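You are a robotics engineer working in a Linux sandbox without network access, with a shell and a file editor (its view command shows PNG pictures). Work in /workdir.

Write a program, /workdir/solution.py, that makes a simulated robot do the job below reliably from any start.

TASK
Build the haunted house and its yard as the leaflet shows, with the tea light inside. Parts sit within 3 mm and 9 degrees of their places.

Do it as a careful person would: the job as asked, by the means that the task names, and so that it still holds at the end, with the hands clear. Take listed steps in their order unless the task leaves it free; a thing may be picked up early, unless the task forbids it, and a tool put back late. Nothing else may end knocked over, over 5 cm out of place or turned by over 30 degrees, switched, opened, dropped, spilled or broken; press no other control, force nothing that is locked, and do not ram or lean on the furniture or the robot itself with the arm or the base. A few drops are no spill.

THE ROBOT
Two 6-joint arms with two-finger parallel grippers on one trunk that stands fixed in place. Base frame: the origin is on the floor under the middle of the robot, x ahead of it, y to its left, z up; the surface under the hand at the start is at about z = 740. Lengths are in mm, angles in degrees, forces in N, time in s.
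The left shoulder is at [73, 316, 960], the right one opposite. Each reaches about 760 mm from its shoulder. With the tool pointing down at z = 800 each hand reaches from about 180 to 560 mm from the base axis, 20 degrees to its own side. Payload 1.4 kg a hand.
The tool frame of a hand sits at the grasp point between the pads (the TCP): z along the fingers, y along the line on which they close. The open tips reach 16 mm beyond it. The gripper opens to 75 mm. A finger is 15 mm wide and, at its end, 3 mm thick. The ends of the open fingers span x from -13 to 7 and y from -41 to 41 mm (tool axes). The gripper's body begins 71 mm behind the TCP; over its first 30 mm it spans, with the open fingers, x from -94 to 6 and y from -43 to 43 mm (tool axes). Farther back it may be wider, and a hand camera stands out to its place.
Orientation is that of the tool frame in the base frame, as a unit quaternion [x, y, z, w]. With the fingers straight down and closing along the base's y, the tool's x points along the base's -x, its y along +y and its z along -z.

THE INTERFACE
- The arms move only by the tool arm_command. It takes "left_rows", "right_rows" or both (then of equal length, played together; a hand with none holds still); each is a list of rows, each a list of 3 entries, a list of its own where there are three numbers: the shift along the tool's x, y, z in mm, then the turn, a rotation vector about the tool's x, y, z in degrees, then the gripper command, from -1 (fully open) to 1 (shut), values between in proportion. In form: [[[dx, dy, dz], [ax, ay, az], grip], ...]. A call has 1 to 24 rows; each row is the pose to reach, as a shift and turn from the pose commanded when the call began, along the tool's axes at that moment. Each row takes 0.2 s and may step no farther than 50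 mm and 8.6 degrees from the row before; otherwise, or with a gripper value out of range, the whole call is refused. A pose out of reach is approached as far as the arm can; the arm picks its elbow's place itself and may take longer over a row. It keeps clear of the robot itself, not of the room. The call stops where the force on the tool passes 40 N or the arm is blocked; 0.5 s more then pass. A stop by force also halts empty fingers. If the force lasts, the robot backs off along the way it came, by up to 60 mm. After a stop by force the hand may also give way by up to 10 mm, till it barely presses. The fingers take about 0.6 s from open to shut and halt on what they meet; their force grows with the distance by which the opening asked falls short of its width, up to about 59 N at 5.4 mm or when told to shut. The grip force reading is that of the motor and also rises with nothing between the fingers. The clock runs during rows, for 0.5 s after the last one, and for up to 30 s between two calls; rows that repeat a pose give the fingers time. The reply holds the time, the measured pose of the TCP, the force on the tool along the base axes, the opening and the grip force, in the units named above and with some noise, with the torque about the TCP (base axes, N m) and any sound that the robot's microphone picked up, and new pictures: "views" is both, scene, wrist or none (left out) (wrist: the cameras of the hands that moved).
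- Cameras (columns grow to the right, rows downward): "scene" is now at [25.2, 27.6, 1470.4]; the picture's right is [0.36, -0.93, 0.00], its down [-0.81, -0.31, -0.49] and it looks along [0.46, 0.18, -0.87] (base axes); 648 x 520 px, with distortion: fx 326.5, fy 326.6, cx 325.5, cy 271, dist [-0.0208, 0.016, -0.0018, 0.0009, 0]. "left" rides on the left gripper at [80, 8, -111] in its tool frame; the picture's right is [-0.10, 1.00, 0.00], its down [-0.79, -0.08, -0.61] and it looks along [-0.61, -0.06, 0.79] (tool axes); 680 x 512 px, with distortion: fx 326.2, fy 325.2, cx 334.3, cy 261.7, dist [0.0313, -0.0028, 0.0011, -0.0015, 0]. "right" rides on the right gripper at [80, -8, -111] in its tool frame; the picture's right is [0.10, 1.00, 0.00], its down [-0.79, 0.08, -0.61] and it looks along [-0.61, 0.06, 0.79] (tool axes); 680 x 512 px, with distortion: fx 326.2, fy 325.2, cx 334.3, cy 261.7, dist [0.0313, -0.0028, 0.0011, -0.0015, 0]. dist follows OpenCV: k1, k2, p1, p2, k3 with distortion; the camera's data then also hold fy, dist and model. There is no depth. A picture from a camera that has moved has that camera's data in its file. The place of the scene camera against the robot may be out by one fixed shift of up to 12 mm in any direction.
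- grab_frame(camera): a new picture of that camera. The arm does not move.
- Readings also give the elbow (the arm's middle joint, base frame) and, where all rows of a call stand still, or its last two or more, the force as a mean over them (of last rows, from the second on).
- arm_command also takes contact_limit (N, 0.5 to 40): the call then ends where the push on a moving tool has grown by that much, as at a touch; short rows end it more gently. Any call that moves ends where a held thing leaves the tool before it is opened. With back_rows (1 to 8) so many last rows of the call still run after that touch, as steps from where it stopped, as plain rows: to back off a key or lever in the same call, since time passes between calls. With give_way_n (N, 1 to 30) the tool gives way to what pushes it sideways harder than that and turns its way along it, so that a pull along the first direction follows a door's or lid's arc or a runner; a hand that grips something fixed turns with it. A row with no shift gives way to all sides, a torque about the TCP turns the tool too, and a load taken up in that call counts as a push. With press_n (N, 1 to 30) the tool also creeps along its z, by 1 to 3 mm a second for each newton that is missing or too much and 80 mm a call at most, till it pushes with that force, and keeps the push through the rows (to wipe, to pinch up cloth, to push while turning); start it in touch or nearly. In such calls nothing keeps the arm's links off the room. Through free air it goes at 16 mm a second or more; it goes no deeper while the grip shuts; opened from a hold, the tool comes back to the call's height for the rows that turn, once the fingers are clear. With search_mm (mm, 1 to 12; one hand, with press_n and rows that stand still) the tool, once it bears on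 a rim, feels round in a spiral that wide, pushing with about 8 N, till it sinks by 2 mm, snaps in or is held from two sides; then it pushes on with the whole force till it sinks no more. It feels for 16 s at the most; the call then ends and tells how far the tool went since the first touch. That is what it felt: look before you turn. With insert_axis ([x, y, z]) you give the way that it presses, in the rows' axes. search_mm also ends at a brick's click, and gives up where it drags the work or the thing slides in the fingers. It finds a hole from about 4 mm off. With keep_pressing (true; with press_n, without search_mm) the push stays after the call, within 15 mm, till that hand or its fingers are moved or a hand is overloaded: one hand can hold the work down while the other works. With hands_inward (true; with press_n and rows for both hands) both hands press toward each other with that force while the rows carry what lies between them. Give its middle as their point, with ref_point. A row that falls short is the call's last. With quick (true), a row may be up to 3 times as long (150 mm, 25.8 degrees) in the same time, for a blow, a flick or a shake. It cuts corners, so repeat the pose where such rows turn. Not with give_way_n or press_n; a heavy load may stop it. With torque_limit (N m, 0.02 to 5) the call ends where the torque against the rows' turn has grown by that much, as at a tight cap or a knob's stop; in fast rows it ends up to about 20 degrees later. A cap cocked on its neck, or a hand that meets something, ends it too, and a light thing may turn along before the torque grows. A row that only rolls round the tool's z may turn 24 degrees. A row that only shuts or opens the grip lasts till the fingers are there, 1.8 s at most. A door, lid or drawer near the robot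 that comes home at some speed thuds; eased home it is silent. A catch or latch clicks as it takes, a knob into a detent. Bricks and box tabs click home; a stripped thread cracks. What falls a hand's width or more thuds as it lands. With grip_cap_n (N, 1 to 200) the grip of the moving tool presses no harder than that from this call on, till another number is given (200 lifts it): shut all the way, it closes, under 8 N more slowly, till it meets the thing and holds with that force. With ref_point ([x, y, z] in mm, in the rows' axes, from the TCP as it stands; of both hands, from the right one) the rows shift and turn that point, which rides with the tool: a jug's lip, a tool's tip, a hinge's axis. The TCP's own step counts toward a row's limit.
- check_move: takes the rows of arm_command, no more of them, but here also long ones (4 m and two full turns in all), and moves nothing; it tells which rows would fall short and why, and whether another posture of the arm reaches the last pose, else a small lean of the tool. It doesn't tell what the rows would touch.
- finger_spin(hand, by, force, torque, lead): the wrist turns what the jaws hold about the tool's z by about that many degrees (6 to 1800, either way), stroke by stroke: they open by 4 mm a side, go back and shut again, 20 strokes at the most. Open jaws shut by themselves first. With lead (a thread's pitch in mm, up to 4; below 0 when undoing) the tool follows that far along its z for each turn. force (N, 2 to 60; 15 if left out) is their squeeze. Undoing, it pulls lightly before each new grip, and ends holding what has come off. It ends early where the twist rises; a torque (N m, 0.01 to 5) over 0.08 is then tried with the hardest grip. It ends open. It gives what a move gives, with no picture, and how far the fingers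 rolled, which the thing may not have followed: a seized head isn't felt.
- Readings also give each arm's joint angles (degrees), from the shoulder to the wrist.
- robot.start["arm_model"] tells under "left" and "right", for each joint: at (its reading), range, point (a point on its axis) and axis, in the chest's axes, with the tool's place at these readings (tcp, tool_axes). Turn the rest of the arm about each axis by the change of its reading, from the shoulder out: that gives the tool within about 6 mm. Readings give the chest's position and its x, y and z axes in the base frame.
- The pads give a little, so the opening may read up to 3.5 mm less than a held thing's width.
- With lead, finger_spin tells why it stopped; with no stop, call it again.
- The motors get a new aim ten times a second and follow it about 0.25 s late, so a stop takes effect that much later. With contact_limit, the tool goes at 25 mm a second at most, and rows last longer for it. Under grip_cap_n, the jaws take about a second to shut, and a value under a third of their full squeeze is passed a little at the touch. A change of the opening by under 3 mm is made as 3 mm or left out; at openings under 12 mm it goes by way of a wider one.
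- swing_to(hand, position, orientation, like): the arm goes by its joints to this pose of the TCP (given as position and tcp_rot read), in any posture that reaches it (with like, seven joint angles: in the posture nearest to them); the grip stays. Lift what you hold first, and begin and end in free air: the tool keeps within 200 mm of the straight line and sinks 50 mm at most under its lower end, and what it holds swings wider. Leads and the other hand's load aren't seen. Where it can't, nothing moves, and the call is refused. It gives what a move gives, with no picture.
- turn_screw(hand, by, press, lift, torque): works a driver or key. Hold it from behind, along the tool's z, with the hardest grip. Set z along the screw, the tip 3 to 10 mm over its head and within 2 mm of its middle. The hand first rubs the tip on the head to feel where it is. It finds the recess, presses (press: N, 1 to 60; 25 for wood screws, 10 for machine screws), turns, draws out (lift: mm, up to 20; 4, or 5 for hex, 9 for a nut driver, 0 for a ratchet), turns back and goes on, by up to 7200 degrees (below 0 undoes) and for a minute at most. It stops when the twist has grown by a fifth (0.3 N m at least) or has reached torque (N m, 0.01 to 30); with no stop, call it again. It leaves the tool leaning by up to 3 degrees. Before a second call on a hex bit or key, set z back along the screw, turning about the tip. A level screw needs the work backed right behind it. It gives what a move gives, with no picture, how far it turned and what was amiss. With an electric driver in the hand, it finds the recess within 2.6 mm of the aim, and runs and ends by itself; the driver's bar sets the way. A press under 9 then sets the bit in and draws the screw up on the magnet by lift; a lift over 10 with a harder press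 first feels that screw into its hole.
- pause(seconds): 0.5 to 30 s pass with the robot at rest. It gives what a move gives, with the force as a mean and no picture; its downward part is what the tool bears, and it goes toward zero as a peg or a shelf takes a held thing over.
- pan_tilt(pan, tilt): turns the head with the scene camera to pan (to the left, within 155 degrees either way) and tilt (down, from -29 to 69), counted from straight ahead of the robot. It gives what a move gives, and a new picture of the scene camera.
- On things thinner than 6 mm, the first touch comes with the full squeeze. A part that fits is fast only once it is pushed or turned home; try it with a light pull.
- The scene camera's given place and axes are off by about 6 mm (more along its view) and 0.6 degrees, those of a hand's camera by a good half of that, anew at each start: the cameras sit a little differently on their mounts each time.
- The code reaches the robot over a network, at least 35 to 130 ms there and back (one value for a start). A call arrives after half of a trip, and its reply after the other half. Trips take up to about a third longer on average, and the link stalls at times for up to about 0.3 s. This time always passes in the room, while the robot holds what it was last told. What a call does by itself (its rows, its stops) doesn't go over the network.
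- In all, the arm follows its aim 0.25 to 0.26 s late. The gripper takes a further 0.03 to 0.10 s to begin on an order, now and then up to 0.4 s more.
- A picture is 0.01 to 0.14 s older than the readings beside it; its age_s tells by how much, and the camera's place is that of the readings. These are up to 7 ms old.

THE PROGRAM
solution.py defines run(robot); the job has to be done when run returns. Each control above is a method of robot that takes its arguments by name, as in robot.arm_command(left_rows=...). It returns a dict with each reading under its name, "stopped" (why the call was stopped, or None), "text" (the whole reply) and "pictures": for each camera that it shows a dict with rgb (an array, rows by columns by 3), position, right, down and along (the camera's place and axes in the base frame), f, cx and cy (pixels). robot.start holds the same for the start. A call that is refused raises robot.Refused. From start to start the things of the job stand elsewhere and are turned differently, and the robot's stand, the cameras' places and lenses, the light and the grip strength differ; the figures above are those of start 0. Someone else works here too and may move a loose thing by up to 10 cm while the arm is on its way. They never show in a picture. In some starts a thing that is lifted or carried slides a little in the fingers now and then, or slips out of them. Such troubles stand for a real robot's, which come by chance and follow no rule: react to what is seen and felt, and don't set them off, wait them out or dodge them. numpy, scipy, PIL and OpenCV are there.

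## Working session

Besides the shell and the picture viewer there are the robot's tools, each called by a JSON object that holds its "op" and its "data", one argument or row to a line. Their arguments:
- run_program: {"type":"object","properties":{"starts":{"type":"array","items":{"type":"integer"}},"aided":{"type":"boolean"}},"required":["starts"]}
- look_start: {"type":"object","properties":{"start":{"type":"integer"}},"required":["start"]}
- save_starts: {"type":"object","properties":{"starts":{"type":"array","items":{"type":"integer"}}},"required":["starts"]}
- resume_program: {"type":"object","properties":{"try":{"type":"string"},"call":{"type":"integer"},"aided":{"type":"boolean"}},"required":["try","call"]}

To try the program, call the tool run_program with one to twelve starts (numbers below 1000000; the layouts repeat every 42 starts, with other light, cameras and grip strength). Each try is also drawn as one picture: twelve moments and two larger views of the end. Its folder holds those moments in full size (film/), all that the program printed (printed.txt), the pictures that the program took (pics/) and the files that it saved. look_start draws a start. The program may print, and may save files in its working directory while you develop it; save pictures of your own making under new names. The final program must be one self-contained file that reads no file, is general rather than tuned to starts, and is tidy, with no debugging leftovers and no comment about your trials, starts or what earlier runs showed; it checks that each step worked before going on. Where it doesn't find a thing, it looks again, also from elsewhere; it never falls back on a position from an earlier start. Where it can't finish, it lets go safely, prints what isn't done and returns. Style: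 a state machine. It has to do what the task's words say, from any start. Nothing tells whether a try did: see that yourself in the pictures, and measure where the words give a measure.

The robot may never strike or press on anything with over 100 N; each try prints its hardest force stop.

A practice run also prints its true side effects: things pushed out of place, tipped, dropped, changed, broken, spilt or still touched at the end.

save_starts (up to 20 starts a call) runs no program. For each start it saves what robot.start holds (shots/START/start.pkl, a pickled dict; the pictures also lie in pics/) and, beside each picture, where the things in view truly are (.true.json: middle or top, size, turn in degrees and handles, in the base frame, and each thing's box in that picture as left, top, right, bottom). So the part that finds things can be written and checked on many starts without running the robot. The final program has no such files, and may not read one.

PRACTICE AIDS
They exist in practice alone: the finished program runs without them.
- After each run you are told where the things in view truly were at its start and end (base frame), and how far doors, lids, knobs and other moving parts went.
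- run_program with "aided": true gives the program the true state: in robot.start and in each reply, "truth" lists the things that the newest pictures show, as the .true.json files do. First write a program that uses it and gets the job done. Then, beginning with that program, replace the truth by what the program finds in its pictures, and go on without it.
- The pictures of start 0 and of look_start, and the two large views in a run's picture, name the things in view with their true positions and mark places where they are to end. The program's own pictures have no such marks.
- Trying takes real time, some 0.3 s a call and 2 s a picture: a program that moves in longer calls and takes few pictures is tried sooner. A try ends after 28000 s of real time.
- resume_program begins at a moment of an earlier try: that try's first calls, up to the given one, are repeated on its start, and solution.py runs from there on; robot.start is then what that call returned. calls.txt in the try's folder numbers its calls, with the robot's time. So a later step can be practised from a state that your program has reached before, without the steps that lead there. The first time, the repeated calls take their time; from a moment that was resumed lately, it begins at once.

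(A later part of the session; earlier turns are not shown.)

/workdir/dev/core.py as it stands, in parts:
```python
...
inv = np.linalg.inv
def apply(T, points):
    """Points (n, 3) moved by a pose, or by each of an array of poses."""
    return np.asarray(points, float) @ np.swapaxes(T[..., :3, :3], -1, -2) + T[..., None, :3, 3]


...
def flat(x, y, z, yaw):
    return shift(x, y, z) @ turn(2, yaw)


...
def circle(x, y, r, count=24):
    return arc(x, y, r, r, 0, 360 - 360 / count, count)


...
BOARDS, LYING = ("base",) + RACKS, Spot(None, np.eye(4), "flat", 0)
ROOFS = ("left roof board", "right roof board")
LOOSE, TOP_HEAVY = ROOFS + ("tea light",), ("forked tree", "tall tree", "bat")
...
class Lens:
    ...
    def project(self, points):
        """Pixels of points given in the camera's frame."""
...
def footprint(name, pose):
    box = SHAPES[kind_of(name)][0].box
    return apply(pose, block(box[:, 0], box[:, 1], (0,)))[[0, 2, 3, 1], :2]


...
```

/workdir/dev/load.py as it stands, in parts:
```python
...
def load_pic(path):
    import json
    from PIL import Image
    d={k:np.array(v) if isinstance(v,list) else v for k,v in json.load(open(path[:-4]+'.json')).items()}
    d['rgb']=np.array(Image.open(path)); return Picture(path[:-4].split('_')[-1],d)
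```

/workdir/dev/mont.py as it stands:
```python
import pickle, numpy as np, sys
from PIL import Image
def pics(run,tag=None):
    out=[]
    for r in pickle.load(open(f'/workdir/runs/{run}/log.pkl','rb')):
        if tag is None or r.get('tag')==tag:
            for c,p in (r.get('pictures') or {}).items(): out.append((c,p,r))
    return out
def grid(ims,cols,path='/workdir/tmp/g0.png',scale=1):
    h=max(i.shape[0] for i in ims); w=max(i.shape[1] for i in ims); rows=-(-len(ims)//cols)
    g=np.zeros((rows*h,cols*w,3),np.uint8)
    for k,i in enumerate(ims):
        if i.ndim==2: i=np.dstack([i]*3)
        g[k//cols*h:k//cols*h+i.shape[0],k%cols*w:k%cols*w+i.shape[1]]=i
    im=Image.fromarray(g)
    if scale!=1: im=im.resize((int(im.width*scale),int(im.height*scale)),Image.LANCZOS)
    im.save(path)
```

View /workdir/runs/027_start350/film.png

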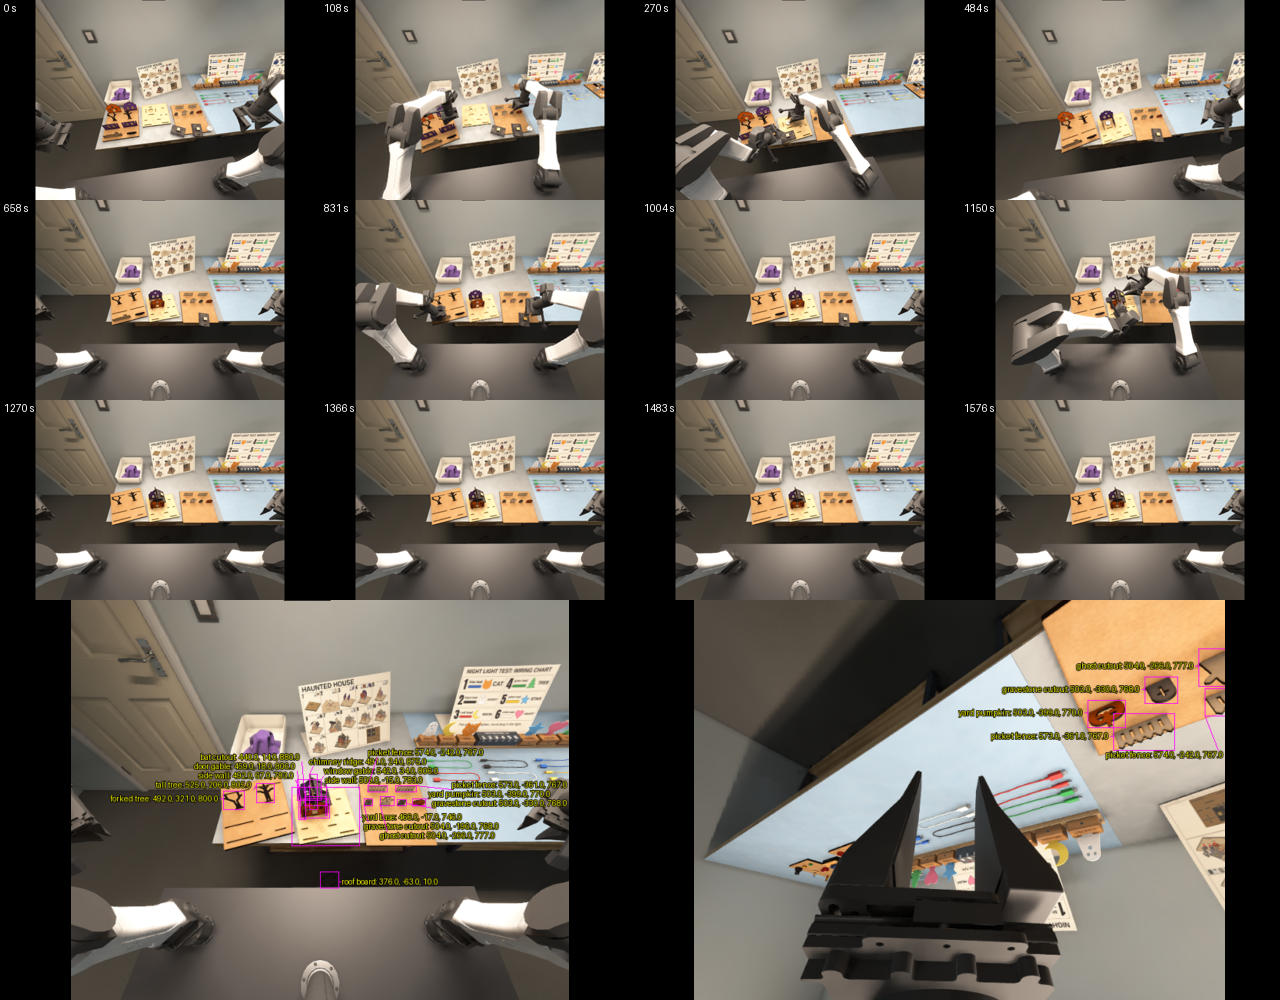

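```bash
cd /workdir/runs/027_start350; ls; ls pics | grep png | head -70 | tr '\n' ' '; ls film; head -120 calls.txt | tr '\n' ';'
```

```text
calls.txt
film
film.png
pics
printed.txt
solution.py
000_left.png 000_right.png 000_scene.png 003_scene.png 006_left.png 008_left.png 011_left.png 013_left.png 016_right.png 018_right.png 021_right.png 023_right.png 026_right.png 029_right.png 032_right.png 035_left.png 037_left.png 044_left.png 045_scene.png 048_right.png 050_right.png 058_right.png 061_right.png 064_right.png 067_right.png 071_left.png 073_left.png 080_right.png 081_left.png 085_right.png 086_left.png 090_scene.png 092_left.png 094_left.png 096_left.png 104_left.png 106_scene.png 108_left.png 111_right.png 112_scene.png 114_right.png 116_right.png 126_left.png 127_right.png 130_left.png 131_right.png 133_left.png 134_right.png 138_left.png 139_scene.png 141_left.png 143_left.png 151_right.png 152_left.png 157_right.png 158_left.png 160_right.png 161_left.png 163_right.png 164_left.png 168_right.png 169_scene.png 171_right.png 173_right.png 176_left.png 178_left.png 187_right.png 188_left.png 193_right.png 194_left.png 00_0s.png
01_108s.png
02_270s.png
03_484s.png
04_658s.png
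05_831s.png
06_1004s.png
07_1150s.png
08_1270s.png
09_1366s.png
10_1483s.png
11_1576s.png
1 2.4 s arm_command;2 4.8 s arm_command;3 4.9 s grab_frame;4 14.3 s arm_command;5 14.3 s grab_frame;6 17.4 s arm_command;7 17.5 s grab_frame;8 19.7 s arm_command;9 19.7 s grab_frame;10 22.1 s arm_command;11 22.2 s grab_frame;12 26.0 s arm_command;13 26.0 s grab_frame;14 29.4 s arm_command;15 29.5 s grab_frame;16 32.6 s arm_command;17 32.6 s grab_frame;18 35.9 s arm_command;19 35.9 s grab_frame;20 38.6 s arm_command;21 38.7 s grab_frame;22 49.7 s arm_command;23 49.8 s grab_frame;24 60.9 s arm_command;25 61.0 s grab_frame;26 74.4 s arm_command;27 74.5 s grab_frame;28 76.8 s arm_command;29 76.8 s grab_frame;30 78.7 s arm_command;31 80.7 s arm_command;32 81.6 s arm_command;33 82.8 s arm_command;34 85.2 s arm_command;35 85.2 s grab_frame;36 85.8 s grab_frame;37 108.5 s arm_command;38 108.5 s grab_frame;39 110.6 s arm_command;40 110.7 s grab_frame;41 112.0 s arm_command;42 113.2 s arm_command;43 115.0 s arm_command;44 116.0 s arm_command;45 117.2 s arm_command;46 119.4 s arm_command;47 119.4 s grab_frame;48 123.3 s arm_command;49 123.3 s grab_frame;50 133.8 s arm_command;51 133.8 s grab_frame;52 145.3 s arm_command;53 145.4 s grab_frame;54 162.3 s arm_command;55 165.1 s arm_command;56 165.2 s grab_frame;57 168.3 s arm_command;58 168.3 s grab_frame;59 169.9 s arm_command;60 171.1 s arm_command;61 172.5 s arm_command;62 175.4 s arm_command;63 178.7 s arm_command;64 178.8 s grab_frame;65 179.4 s grab_frame;66 181.8 s arm_command;67 183.4 s arm_command;68 183.4 s grab_frame;69 183.5 s grab_frame;70 185.2 s arm_command;71 187.2 s arm_command;72 189.4 s arm_command;73 189.4 s grab_frame;74 192.7 s arm_command;75 192.8 s grab_frame;76 197.0 s arm_command;77 197.0 s grab_frame;78 199.2 s arm_command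;79 199.3 s grab_frame;80 200.5 s arm_command;81 202.2 s arm_command;82 205.6 s arm_command;83 206.6 s arm_command;84 208.6 s arm_command;85 211.0 s arm_command;86 211.1 s grab_frame;87 211.4 s grab_frame;88 216.7 s arm_command;89 217.0 s grab_frame;90 230.7 s arm_command;91 230.8 s grab_frame;92 231.6 s grab_frame;93 235.4 s arm_command;94 235.4 s grab_frame;95 237.9 s arm_command;96 238.0 s grab_frame;97 239.6 s arm_command;98 240.5 s arm_command;99 242.5 s arm_command;100 243.9 s arm_command;101 247.7 s arm_command;102 252.7 s arm_command;103 257.9 s arm_command;104 258.0 s grab_frame;105 258.3 s grab_frame;106 259.5 s arm_command;107 260.9 s arm_command;108 261.0 s grab_frame;109 261.1 s grab_frame;110 264.5 s arm_command;111 264.6 s grab_frame;112 264.7 s grab_frame;113 266.1 s arm_command;114 267.3 s arm_command;115 269.2 s arm_command;116 269.3 s grab_frame;117 269.7 s grab_frame;118 276.1 s arm_command;119 276.1 s grab_frame;120 278.4 s arm_command;
```

```bash
cd /workdir/runs/027_start350; python3 - <<'E'
import glob,cv2,numpy as np
fs=sorted(glob.glob('pics/*_scene.png'),key=lambda p:int(p.split('/')[1].split('_')[0]))
print([f[5:8] for f in fs])
ims=[]
for f in fs[1:13]:
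    im=cv2.imread(f)[230:400,160:480]; im=cv2.resize(im,None,fx=1.6,fy=1.6,interpolation=cv2.INTER_CUBIC); cv2.putText(im,f[5:8],(4,20),0,.7,(0,255,255),2); ims.append(im)
cv2.imwrite('/workdir/tmp/g0.png',np.vstack([np.hstack(ims[i:i+3]) for i in range(0,12,3)]))
E
```

```text
['000', '003', '045', '090', '106', '112', '139', '169', '206', '244', '260', '261', '311', '324', '325', '337', '351', '361', '362', '370', '414', '415', '418', '419', '425', '431', '439', '451', '452', '460', '468', '469', '503', '528', '536', '542', '548', '554', '562', '568', '575', '581', '587', '594', '603', '609']
```

View /workdir/tmp/g0.png

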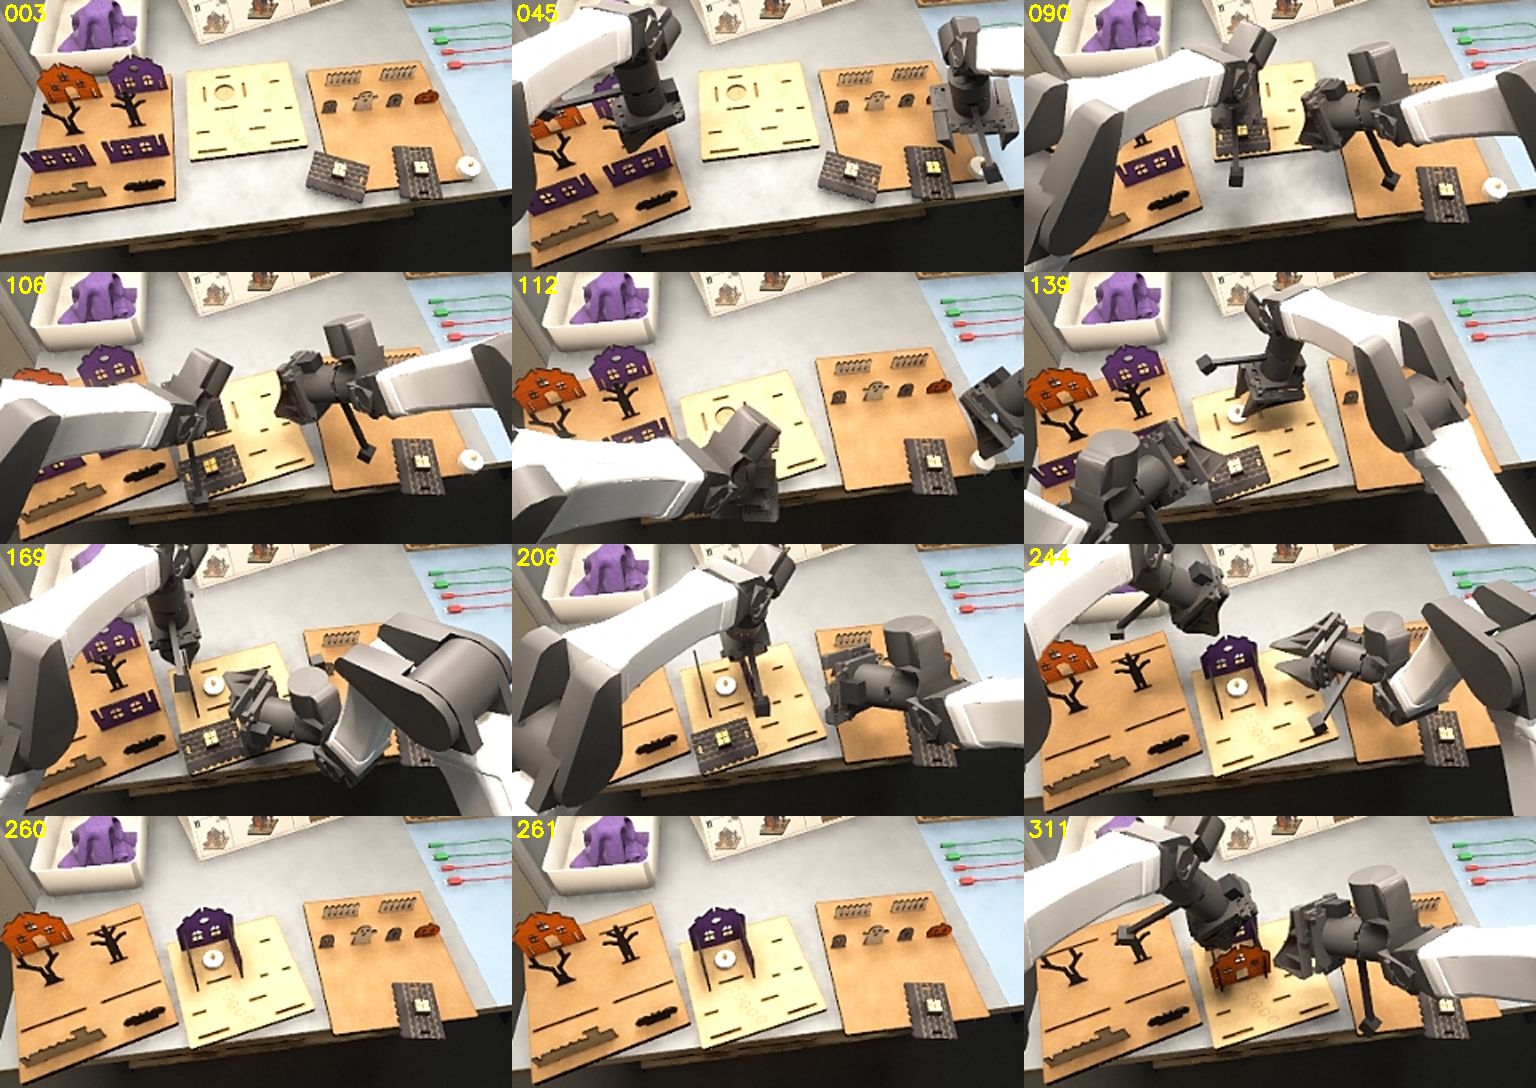

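```bash
cd /workdir/runs/027_start350; python3 - <<'E'
import glob,cv2,numpy as np
fs=sorted(glob.glob('pics/*.png'),key=lambda p:int(p.split('/')[1].split('_')[0]))
fs=[f for f in fs if 204<=int(f.split('/')[1].split('_')[0])<=247]
print([f[5:-4] for f in fs])
ims=[]
for f in fs[:16]:
    im=cv2.resize(cv2.imread(f),(400,300),interpolation=cv2.INTER_AREA); cv2.putText(im,f[5:-4],(4,20),0,.7,(0,255,255),2); ims.append(im)
while len(ims)%4: ims.append(ims[0]*0)
cv2.imwrite('/workdir/tmp/g0.png',np.vstack([np.hstack(ims[i:i+4]) for i in range(0,len(ims),4)]))
E
sed -n 168,225p calls.txt | tr '\n' ';'
```

```text
['205_right', '206_scene', '208_right', '210_left', '212_left', '220_right', '221_left', '235_right', '236_left', '238_right', '239_left', '243_right', '244_scene', '247_left']
168 356.6 s grab_frame;169 360.4 s arm_command;170 360.5 s grab_frame;171 360.6 s grab_frame;172 364.8 s arm_command;173 364.9 s grab_frame;174 365.0 s grab_frame;175 367.0 s arm_command;176 368.6 s arm_command;177 370.9 s arm_command;178 371.0 s grab_frame;179 371.8 s grab_frame;180 374.8 s arm_command;181 374.8 s grab_frame;182 387.1 s arm_command;183 387.2 s grab_frame;184 389.8 s arm_command;185 389.9 s grab_frame;186 391.5 s arm_command;187 392.5 s arm_command;188 393.7 s arm_command;189 395.3 s arm_command;190 398.2 s arm_command;191 403.2 s arm_command;192 403.3 s grab_frame;193 404.1 s grab_frame;194 405.5 s arm_command;195 406.5 s arm_command;196 407.4 s arm_command;197 408.4 s arm_command;198 409.6 s arm_command;199 410.8 s arm_command;200 411.9 s arm_command;201 413.1 s arm_command;202 414.3 s arm_command;203 415.4 s arm_command;204 416.6 s arm_command;205 417.8 s arm_command;206 417.9 s grab_frame;207 417.9 s grab_frame;208 423.4 s arm_command;209 423.4 s grab_frame;210 423.5 s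 grab_frame;211 425.5 s arm_command;212 427.1 s arm_command;213 429.4 s arm_command;214 429.5 s grab_frame;215 429.9 s grab_frame;216 433.9 s arm_command;217 437.0 s arm_command;218 437.0 s grab_frame;219 445.9 s arm_command;220 445.9 s grab_frame;221 457.0 s arm_command;222 460.0 s arm_command;223 460.1 s grab_frame;224 470.0 s arm_command;225 470.1 s grab_frame;
```

View /workdir/tmp/g0.png

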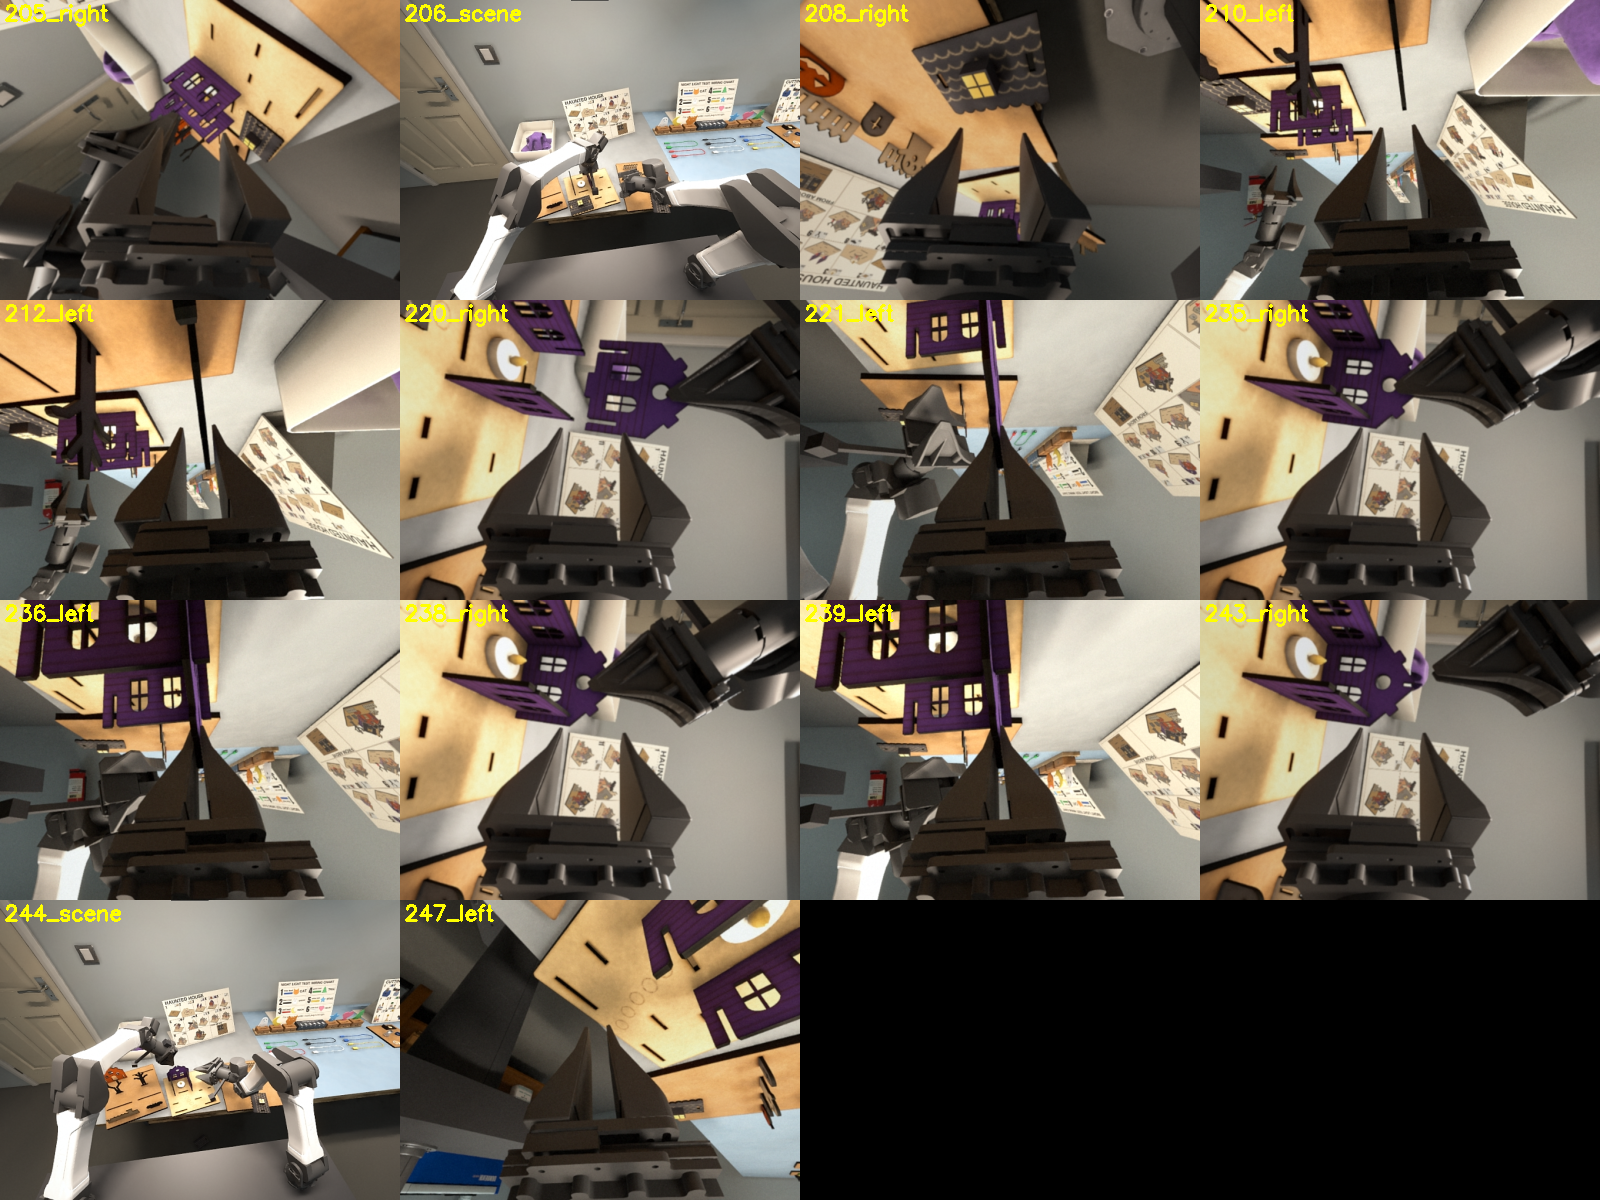

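```bash
cd /workdir/runs/027_start350; python3 - <<'E'
import glob,cv2,numpy as np,json
def crop(f,x0,y0,x1,y1,k):
    im=cv2.resize(cv2.imread(f'pics/{f}.png')[y0:y1,x0:x1],(500,400),interpolation=cv2.INTER_CUBIC); cv2.putText(im,f,(4,20),0,.7,(0,255,255),2); return im
ims=[crop('205_right',330,130,580,330,2),crop('206_scene',240,300,365,400,2),crop('210_left',0,60,250,260,2),crop('212_left',0,120,250,320,2),crop('221_left',0,0,375,300,2),crop('244_scene',240,300,365,400,2)]
cv2.imwrite('/workdir/tmp/g0.png',np.vstack([np.hstack(ims[i:i+3]) for i in range(0,len(ims),3)]))
for f in ['205_right','208_right','210_left','212_left','220_right','221_left']:
    d=json.load(open(f'pics/{f}.json')); print(f,np.round(d['position']),np.round(d['along'],2), d.get('age_s'))
E
```

```text
205_right [ 409. -290.  907.] [ 0.09  0.99 -0.13] 0.023
208_right [ 270. -402.  891.] [ 0.51  0.7  -0.5 ] 0.043
210_left [565. 373. 936.] [ 0.22 -0.95 -0.2 ] 0.05
212_left [572. 356. 881.] [ 0.23 -0.95 -0.2 ] 0.046
220_right [349. -99. 898.] [ 0.95  0.24 -0.2 ] 0.029
221_left [526. 169. 972.] [ 0.12 -0.97 -0.2 ] 0.019
```

View /workdir/tmp/g0.png

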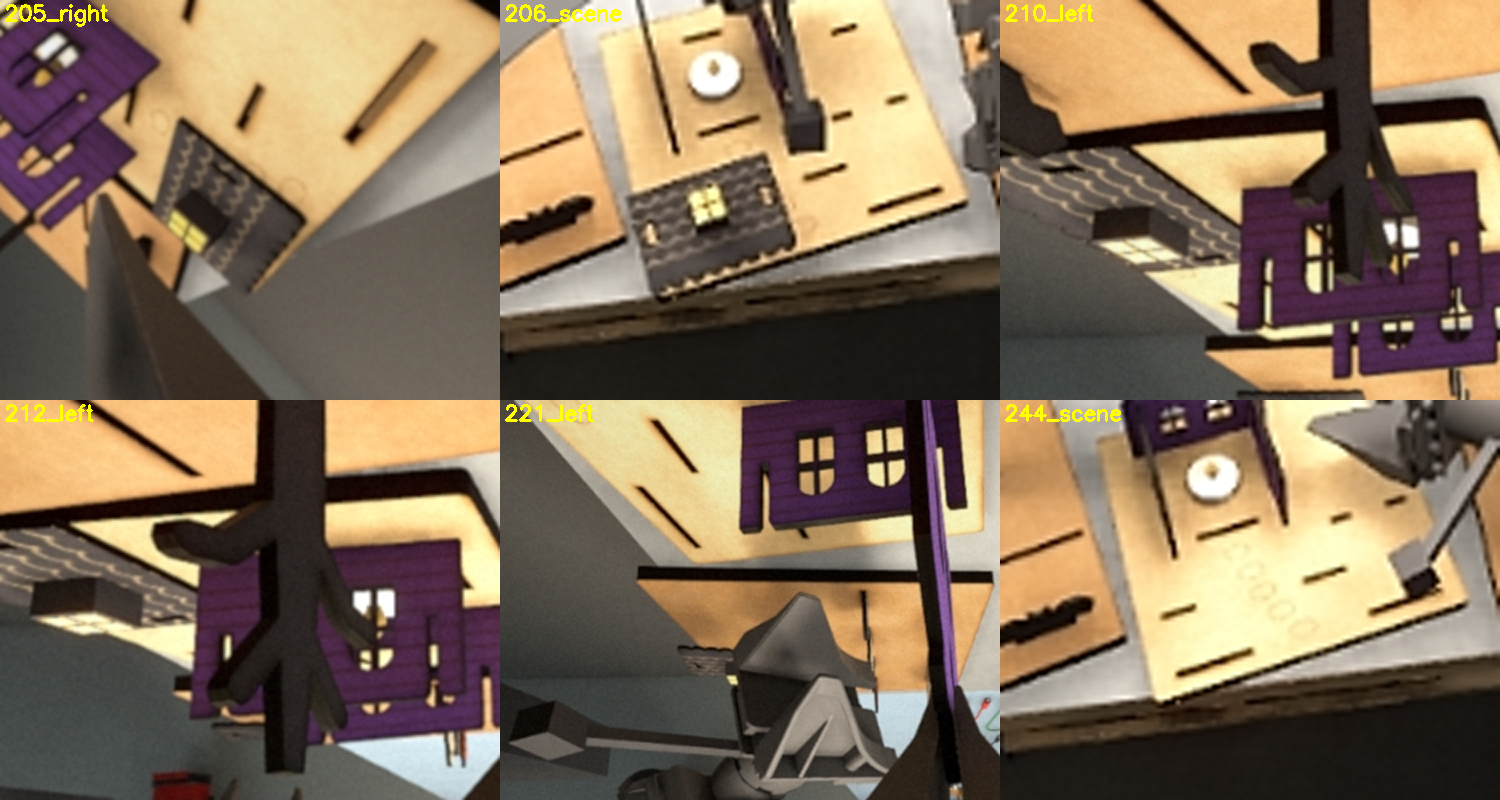

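```bash
cd /workdir/dev; python3 - <<'E'
from load import *
import json
R='/workdir/runs/027_start350/pics/'
ims=[]
base=flat(466,-17,752,-79)
roof=base@flat(-55,-62,0,90)
fp=np.c_[footprint('left roof board',roof),np.full(4,755)]
bp=np.c_[footprint('base',base),np.full(4,752)]
for f in ['220_right','221_left','235_right','236_left','238_right','243_right']:
    p=load_pic(R+f+'.png'); d=json.load(open(R+f+'.json'))
    C=np.eye(4); C[:3,:3]=np.array([d['right'],d['down'],d['along']]).T; C[:3,3]=d['position']
    im=np.uint8(p.rgb).copy()
    for poly,col in ((fp,(0,255,0)),(bp,(0,200,255))):
        pts=np.concatenate([np.linspace(a,b,40) for a,b in zip(poly,np.roll(poly,1,0))])
        q=apply(inv(C),pts); q=q[q[:,2]>10]
        for u,v in p.project(q):
            if abs(u)<2000 and abs(v)<2000: cv2.circle(im,(int(u),int(v)),1,col,-1)
    cv2.putText(im,f,(4,20),0,.7,(255,255,0),2); ims.append(cv2.resize(im,(510,384))[...,::-1])
cv2.imwrite('/workdir/tmp/g0.png',np.vstack([np.hstack(ims[i:i+3]) for i in range(0,len(ims),3)]))
E
grep -nE "^ *[0-9.]+ #[0-9]+ ([A-Z]+ |  hop|  at left roof|PRINT|      SOUND|      . left roof)" /workdir/runs/026_start308/log.txt | head -90 | cut -c1-150
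```

```text
1:   0.0 #0 SURVEY tea light cpu 1
29:   4.8 #3       s left roof board: ok sh 0.78 am 63 su 0 d [-3.3 1.1 1.2 -0.2 1.7 -1.0]
43:   4.8 #3   at left roof board [415.5 -194.2 752.9] yaw 155.0 tilt 1.7
46:   4.8 #3 CALIBRATE tea light cpu 8
116:  42.1 #22       r left roof board: ok sh 0.82 am 275 su 0 d [0.4 -0.4 0.7 0.1 -0.1 -0.1]
118:  42.1 #22       r left roof board: ok sh 0.80 am 269 su 1 d [-0.0 -0.0 1.1 0.1 -0.2 0.0]
155:  59.6 #26   at left roof board [411.7 -198.8 752.8] yaw 154.4 tilt 0.2
158:  59.6 #26 ARRANGE tea light cpu 24
188:  83.0 #36   at left roof board [411.5 -198.7 752.8] yaw 154.5 tilt 0.2
191:  83.0 #36 CALIBRATE tea light cpu 35
195:  83.0 #36   at left roof board [411.5 -198.7 752.8] yaw 154.5 tilt 0.2
198:  83.0 #36 ARRANGE tea light cpu 35
227: 113.9 #46   at left roof board [371.5 -198.8 752.9] yaw 155.0 tilt 0.3
230: 113.9 #46 CALIBRATE tea light cpu 51
254: 118.1 #48       r left roof board: ok sh 0.73 am 224 su 19 d [-0.9 -5.7 2.6 -20.1 -0.7 -0.5]
256: 118.1 #48       r left roof board: ok sh 0.65 am 215 su 1 d [-0.1 0.2 1.4 -0.3 -0.3 0.0]
291: 138.9 #52   at left roof board [373.7 -196.8 752.8] yaw 154.3 tilt 0.4
294: 138.9 #52 ARRANGE tea light cpu 68
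295: 138.9 #52   hop left roof board left grasp 16 cost 7.4 to stop base [-55.0 -62.0]
299: 138.9 #52   at left roof board [373.7 -196.8 752.8] yaw 154.3 tilt 0.4
302: 138.9 #52 PICK tea light cpu 82
313: 161.0 #55       l left roof board: ok sh 0.66 am 176 su 3 d [0.0 0.6 0.2 0.2 -0.1 0.0]
323: 163.5 #57       l left roof board: ok sh 0.56 am 142 su 2 d [-0.1 0.3 -0.0 0.1 0.0 -0.0]
328: 167.8 #60 CARRY tea light cpu 84
330: 170.6 #61 FIT tea light cpu 84
336: 174.3 #63       r left roof board: NO sh 0.48 am 67 su 5 d [0.1 0.2 2.0 0.5 0.6 -0.1]
341: 174.3 #64       l left roof board: ok sh 0.68 am 177 su 0 d [-0.3 -0.0 0.7 -0.1 0.1 -0.0]
349: 178.7 #68       r left roof board: ok sh 0.76 am 112 su 1 d [-0.0 -0.2 0.4 -0.1 -0.1 0.2]
351: 178.7 #68       l left roof board: ok sh 0.77 am 195 su 3 d [0.0 0.2 -0.2 0.1 0.0 -0.0]
354: 178.7 #68 RELEASE tea light cpu 87
358: 184.8 #71 CHECK tea light cpu 87
359: 184.8 #71 CALIBRATE tea light cpu 87
369: 186.7 #73       l left roof board: ok sh 0.81 am 223 su 0 d [-0.1 -0.7 -0.7 -0.2 -0.3 0.2]
371: 186.7 #73       l left roof board: ok sh 0.81 am 227 su 0 d [-0.0 -0.0 -0.2 -0.1 -0.3 -0.0]
375: 186.7 #73   at left roof board [524.3 12.5 751.8] yaw -179.0 tilt 0.3
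378: 186.7 #73 ARRANGE tea light cpu 89
403: 203.7 #85   at left roof board [399.4 4.3 752.1] yaw -169.0 tilt 0.3
406: 203.7 #85 CALIBRATE tea light cpu 90
432: 207.4 #87       l left roof board: ok sh 0.71 am 153 su 28 d [8.5 -9.3 4.4 9.6 -19.4 -0.7]
434: 207.4 #87       l left roof board: ok sh 0.64 am 207 su 9 d [0.4 0.0 3.9 -0.9 0.1 0.5]
438: 207.4 #87   at left roof board [390.7 13.1 755.8] yaw -169.0 tilt 0.8
441: 207.4 #87 ARRANGE tea light cpu 99
445: 207.4 #87   at left roof board [390.7 13.1 755.8] yaw -169.0 tilt 0.8
448: 207.4 #87 PLAN tea light cpu 103
449: 207.4 #87   hop tea light right grasp 6 cost 3.5 to place
450: 207.4 #87 PICK tea light cpu 105
471: 232.1 #93 CARRY tea light cpu 106
474: 241.0 #95 FIT tea light cpu 107
510: 254.7 #107 RELEASE tea light cpu 110
514: 259.8 #110 CHECK tea light cpu 110
523: 259.8 #111 PLAN left wall cpu 111
524: 259.8 #111   hop left wall left grasp 12 cost 0.2 to place
525: 259.8 #111 PICK left wall cpu 111
547: 273.2 #119 CARRY left wall cpu 113
550: 283.4 #122 FIT left wall cpu 113
750: 364.6 #210 PRINT fit: the left wall does not go in
751: 364.6 #210 RECOVER left wall cpu 124
752: 364.6 #210 CARRY left wall cpu 124
755: 370.4 #212 FIT left wall cpu 125
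941: 433.6 #286 PRINT fit: the left wall does not go in
942: 433.6 #286 RECOVER left wall cpu 136
943: 433.6 #286 CARRY left wall cpu 136
945: 440.4 #288 FIT left wall cpu 136
993: 457.8 #302 RELEASE left wall cpu 142
997: 463.6 #305 CHECK left wall cpu 143
1006: 463.6 #306 PLAN left wall cpu 143
1007: 463.6 #306   hop left wall left grasp 10 cost 0.2 to place
1008: 463.6 #306 PICK left wall cpu 144
1028: 473.1 #312 CARRY left wall cpu 146
1031: 484.0 #315 FIT left wall cpu 147
1209: 542.7 #381 PRINT fit: the left wall does not go in
1210: 542.7 #381 RECOVER left wall cpu 161
1211: 542.7 #381 CARRY left wall cpu 161
1214: 549.2 #383 FIT left wall cpu 161
1397: 607.5 #445 PRINT fit: the left wall does not go in
1398: 607.5 #445 RECOVER left wall cpu 178
1399: 607.5 #445 CARRY left wall cpu 178
1402: 617.1 #447 FIT left wall cpu 179
1465: 643.1 #469 RELEASE left wall cpu 186
1469: 649.3 #472 CHECK left wall cpu 186
1477: 649.3 #473 PLAN left wall cpu 187
1478: 649.3 #473   hop left wall left grasp 8 cost 0.4 to place
1479: 649.3 #473 PICK left wall cpu 188
1498: 658.9 #480 CARRY left wall cpu 189
1500: 663.2 #481 FIT left wall cpu 189
1719: 755.3 #568 PRINT fit: the left wall does not go in
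1720: 755.3 #568 RECOVER left wall cpu 210
1721: 755.3 #568 CARRY left wall cpu 210
1724: 762.4 #570 FIT left wall cpu 210
1935: 856.1 #638 PRINT fit: the left wall does not go in
```

View /workdir/tmp/g0.png

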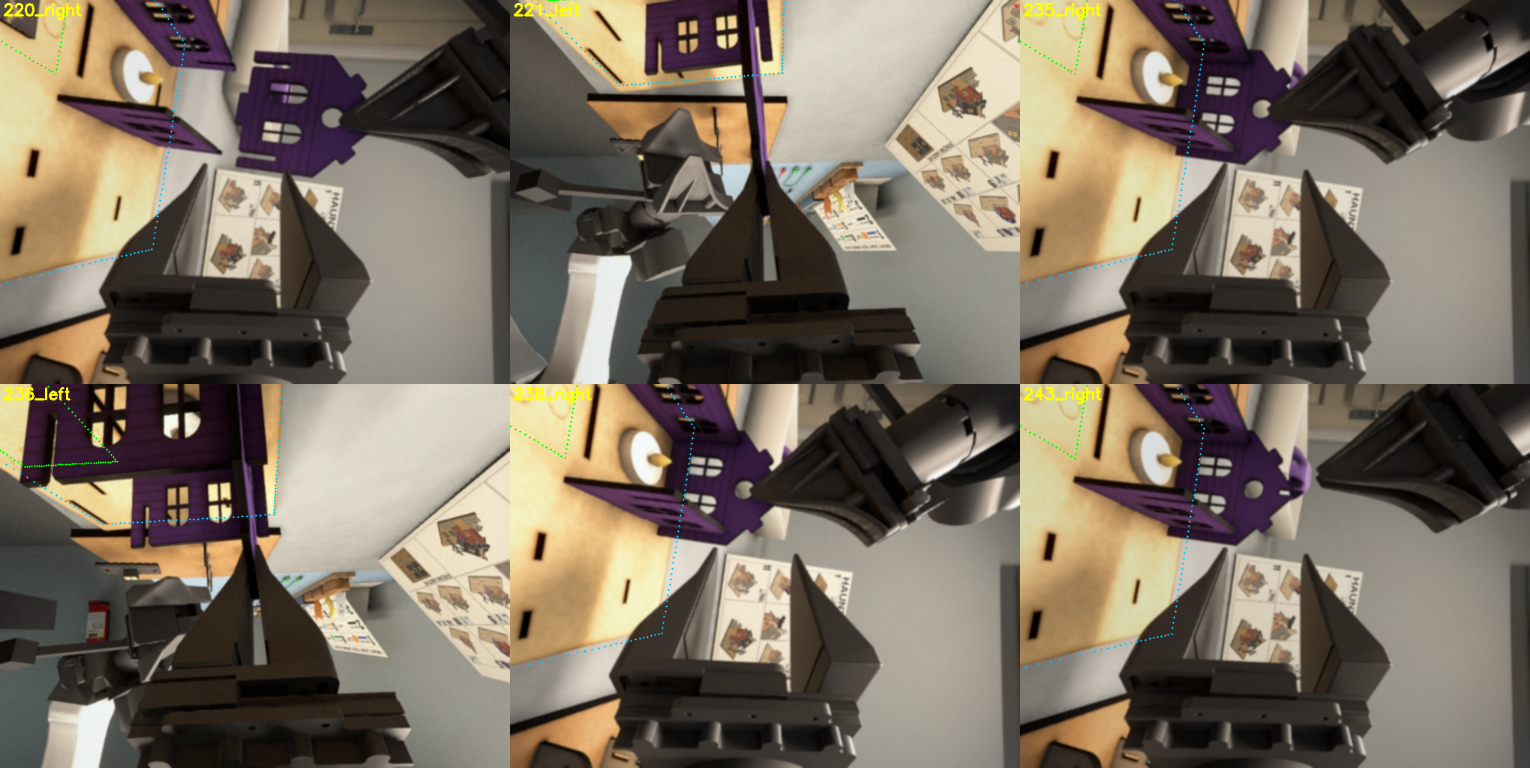

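```bash
cd /workdir/dev; cat src/40_vision.py | sed -n 1,202p
```

```text
# --------------------------------------------------------------------------
# Seeing: the models' edges are fitted to the edges in a picture
# --------------------------------------------------------------------------


class Lens:
    def __init__(self, data):
        self.focal = np.array([data["f"], data.get("fy", data["f"])], float)
        self.centre = np.array([data["cx"], data["cy"]], float)
        self.dist = np.array(data.get("dist", np.zeros(5)), float)
        self.size = np.array(data["rgb"].shape[1::-1])

    def project(self, points):
        """Pixels of points given in the camera's frame."""
        depth = np.maximum(points[..., 2], 1.0)
        x, y = np.clip(points[..., 0] / depth, -2, 2), np.clip(points[..., 1] / depth, -2, 2)
        k1, k2, p1, p2, k3 = self.dist
        r = x * x + y * y
        radial = 1 + r * (k1 + r * (k2 + r * k3))
        return self.centre + self.focal * np.stack([x * radial + 2 * p1 * x * y + p2 * (r + 2 * x * x),
                                                    y * radial + p1 * (r + 2 * y * y) + 2 * p2 * x * y], -1)

    def shows(self, pixels, border=5):
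        return ((pixels > border) & (pixels < self.size - 1 - border)).all(-1)


class Picture(Lens):
    def __init__(self, camera, data):
        super().__init__(data)
        self.camera = camera
        u, _, v = np.linalg.svd(np.array([data["right"], data["down"], data["along"]], float).T)
        self.given = shift(*data["position"])
        self.given[:3, :3] = u @ v
        self.rgb = cv2.GaussianBlur(np.asarray(data["rgb"], np.float32), (0, 0), 0.7)
        self.light = (self.rgb.mean(2) + self.rgb.max(2)) / 2
        self._maps = {}

    def sample(self, image, pixels):
        pixels = pixels.astype(np.float32)
        return cv2.remap(image, pixels[..., 0], pixels[..., 1], cv2.INTER_CUBIC, borderMode=cv2.BORDER_REPLICATE)

    def edge_maps(self, blur):
        """Nearness to an edge: eight maps by the way it brightens, eight for colour edges of either way."""
        if not self._maps:
            level = cv2.GaussianBlur(self.light, (0, 0), 2) + 40
            dx, dy = (cv2.Sobel(np.dstack([self.light, self.rgb]), -1, *d, scale=1 / 8) / level[..., None]
                      for d in ((1, 0), (0, 1)))
            maps = []
            for angle in np.radians(np.arange(0, 180, 45)):
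                across = dx * math.cos(angle) + dy * math.sin(angle)
                clean = abs(across) - 0.8 * abs(dy * math.cos(angle) - dx * math.sin(angle))
                maps.append((clean[..., 0] * (across[..., 0] > 0), clean[..., 0] * (across[..., 0] < 0),
                             clean[..., 1:].max(2)))
            order = [m[k] for k in (0, 1, 2) for m in maps]
            self._maps[0] = [np.uint8(np.clip(m / 0.06 - 0.2, 0, 1) * 255) for m in order]
        if blur not in self._maps:
            disc = cv2.getStructuringElement(cv2.MORPH_ELLIPSE, (2 * (blur // 2) + 1,) * 2)
            near = [cv2.GaussianBlur(cv2.dilate(m, disc), (0, 0), blur / 2) for m in self._maps[0]]
            near = [cv2.addWeighted(m, 0.5, cv2.blur(m, (6 * blur + 15,) * 2), -0.3, 80) for m in near]
            self._maps[blur] = np.array(near + near[8:])
        return self._maps[blur]


@dataclass
class Edges:
    """Sample points on a model's edges, in the model's frame."""
    points: np.ndarray
    tangents: np.ndarray
    bright: np.ndarray
    known: np.ndarray
    lengths: np.ndarray

    def __getitem__(self, keep):
        return Edges(*(values[keep] for values in vars(self).values()))

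    def __len__(self):
        return len(self.points)

    @staticmethod
    def join(several):
        return Edges(*(np.concatenate(x) for x in zip(*(vars(e).values() for e in several))))

    def moved(self, T):
        R = T[:3, :3].T
        return Edges(apply(T, self.points), self.tangents @ R, self.bright @ R, self.known, self.lengths)

    def in_picture(self, lens, T):
        """Pixels, unit normals toward the brighter side, and weights by length in the picture."""
        pixels = lens.project(apply(T, self.points))
        along = (lens.project(apply(T, self.points + 0.1 * self.tangents)) - pixels) * 10
        normals = unit(along @ [[0, 1], [-1, 0]])
        side = ((lens.project(apply(T, self.points + 0.1 * self.bright)) - pixels) * normals).sum(-1)
        return pixels, normals * np.where(side < 0, -1, 1)[..., None], np.minimum(norm(along) * self.lengths / 3, 1.5)


def facing_edges(shape, eye):
    """A shape's edges that the shape itself does not hide from an eye in its frame."""
    edges = Edges.join([Edges(*prism.edges(apply(inv(prism.frame), [eye])[0])).moved(prism.frame)
                        for prism in shape if prism.face != "hidden"])
    for prism in shape:
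        back = inv(prism.frame)
        edges = edges[~prism.hides(apply(back, edges.points), apply(back, [eye])[0], -0.35)]
    return edges


def finger_edges(opening):
    """The outlines of the two fingertips as the hand's own camera sees them, in the tool's frame."""
    rows = []
    for side in (1, -1):
        for a, b, bright in (((6.5, 2.3, 13), (6.5, 5.6, -9), (0, 1, 0)), ((-5.4, 0, 12.8), (-30, 0, -20.4), (0, -1, 0)),
                             ((6.5, 0.5, 14.5), (6.5, 1.7, 14.5), (0, 0, 1))):
            a, b = (np.multiply(np.add(p, (0, opening / 2, 0)), (1, side, 1)) for p in (a, b))
            for part in np.linspace(0, 1, max(4, int(norm(b - a) / 2))):
                rows.append((a + part * (b - a), unit(b - a), np.multiply(bright, (1.0, side, 1)), True, 2.0))
    return Edges(*(np.array(x) for x in zip(*rows)))


def edge_scores(picture, edges, poses, blur, most=160):
    """How well the edges lie on the picture's, for each of an array of poses (model in camera)."""
    edges = edges[np.unique(np.linspace(0, len(edges) - 1, most).astype(int))]
    maps, scores = picture.edge_maps(blur), []
    for some in np.array_split(poses, 1 + len(poses) // 500):
        alike = some if np.ptp(some[:, :3, :3], axis=0).max() > 0.4 else some[:1]
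        _, normals, weights = edges.in_picture(picture, alike)
        bins = np.int32(np.round(np.arctan2(normals[..., 1], normals[..., 0]) / (math.pi / 4))) % 8 + 8 * ~edges.known
        pixels = picture.project(apply(some, edges.points))
        index = np.int32(np.clip(pixels, 0, picture.size - 1) + 0.49)
        found = (maps[bins, index[..., 1], index[..., 0]] - 80.0) / 127 * picture.shows(pixels, 1)
        scores.append((found * weights).sum(1) / (weights.sum(1) + 1e-9))
    return np.concatenate(scores)


def pixel_jacobian(picture, edges, T):
    """Pixels per unit of a twist of the model, shaped (point, 2, 6)."""
    moved = picture.project(apply(T @ twist(np.vstack([np.zeros(6), 0.01 * np.eye(6)])), edges.points))
    return np.moveaxis(moved[1:] - moved[0], 0, -1) / 0.01


def coarse_fit(picture, edges, T, prior, rng):
    """The twist, within the prior's spread, that brings the edges near the picture's."""
    J = pixel_jacobian(picture, edges, T)
    doubt = math.sqrt(np.einsum("nia,ab,nib->n", J, prior, J).mean())
    best, spread, unlikely = np.zeros(6), 1.7 * prior, inv(prior)
    for blur in (b for b in (8, 4, 2, 2) if doubt > 0.55 * b):
        tries = rng.multivariate_normal(best, spread, int(np.clip(25 * doubt**2, 500, 5000)), method="eigh")
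        tries[0] = best
        scores = edge_scores(picture, edges, T @ twist(tries), blur)
        scores -= 0.003 * np.einsum("na,ab,nb->n", tries, unlikely, tries)
        best = tries[np.argmax(scores)]
        spread = inv(unlikely + np.einsum("nia,nib->ab", J, J) / len(edges) / (0.45 * blur)**2)
        doubt = min(doubt, 2.0 * blur)
    return best


@dataclass
class Fit:
    pose: np.ndarray  # model in camera
    covariance: np.ndarray
    share: float  # of the expected edges that were found
    amount: float  # of edge that was found
    surprise: float  # squared distance from what was expected, in standard deviations
    found: bool = False
    lesson: tuple = ()  # what the belief needs to learn from it

    def __bool__(self):
        return bool(self.found)


def edge_offsets(picture, edges, pixels, normals, reach):
    """For each sample the places of the two clearest edges along its normal, and their clearness."""
    steps = np.arange(-reach - 1, reach + 1.01, 0.5)
    probes = pixels[:, None] + steps[:, None] * normals[:, None]
    light, colour = picture.sample(picture.light, probes), picture.sample(picture.rgb, probes)
    slope = np.where(edges.known[:, None], light[:, 2:] - light[:, :-2], norm(colour[:, 2:] - colour[:, :-2]) / 1.5)
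    clear = slope / (light.mean(1, keepdims=True) + 40)
    before, here, after = slope[:, :-2], slope[:, 1:-1], slope[:, 2:]
    peaks = np.where((here >= before) & (here > after), clear[:, 1:-1], 0)
    places = steps[2:-2] + 0.25 * (before - after) / np.minimum(before - 2 * here + after, -1e-6)
    order = np.argsort(-peaks, 1)[:, :2]
    peaks = np.take_along_axis(peaks, order, 1)
    peaks[:, 1] *= peaks[:, 1] > 0.35 * peaks[:, 0]
    return np.take_along_axis(places, order, 1), np.clip(peaks / 0.04 - 0.7, 0, 1) * picture.shows(pixels, 3)[:, None]


def fine_fit(picture, edges, T, prior, start):
    """Robust least squares of the edge distances, from the twist `start` on."""
    d, unlikely = start.copy(), inv(prior)
    for reach, width in ((4, 1.5), (3, 0.8), (2.5, 0.6)):
        pixels, normals, weights = edges.in_picture(picture, T @ twist(d))
        J = np.einsum("ni,nia->na", normals, pixel_jacobian(picture, edges, T @ twist(d)))
        places, clear = edge_offsets(picture, edges, pixels, normals, reach)
        step = np.zeros(6)
        for _ in range(6):
            misses = places - (J @ step)[:, None]
            belief = clear / (1 + (misses / width)**2)**1.5
            pick = np.arange(len(edges)), belief.argmax(1)
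            w = weights * belief[pick] / (0.35 + weights.sum() / 300)
            information = (J.T * w) @ J
            step = np.linalg.solve(information + unlikely, (J.T * w) @ places[pick] - unlikely @ d)
        d = untwist(twist(d) @ twist(step))
    amount = (weights * clear[pick] * (abs(misses[pick]) < 1.2)).sum()
    return Fit(T @ twist(d), inv(information + unlikely), amount / weights.sum(), amount, d @ unlikely @ d)
```

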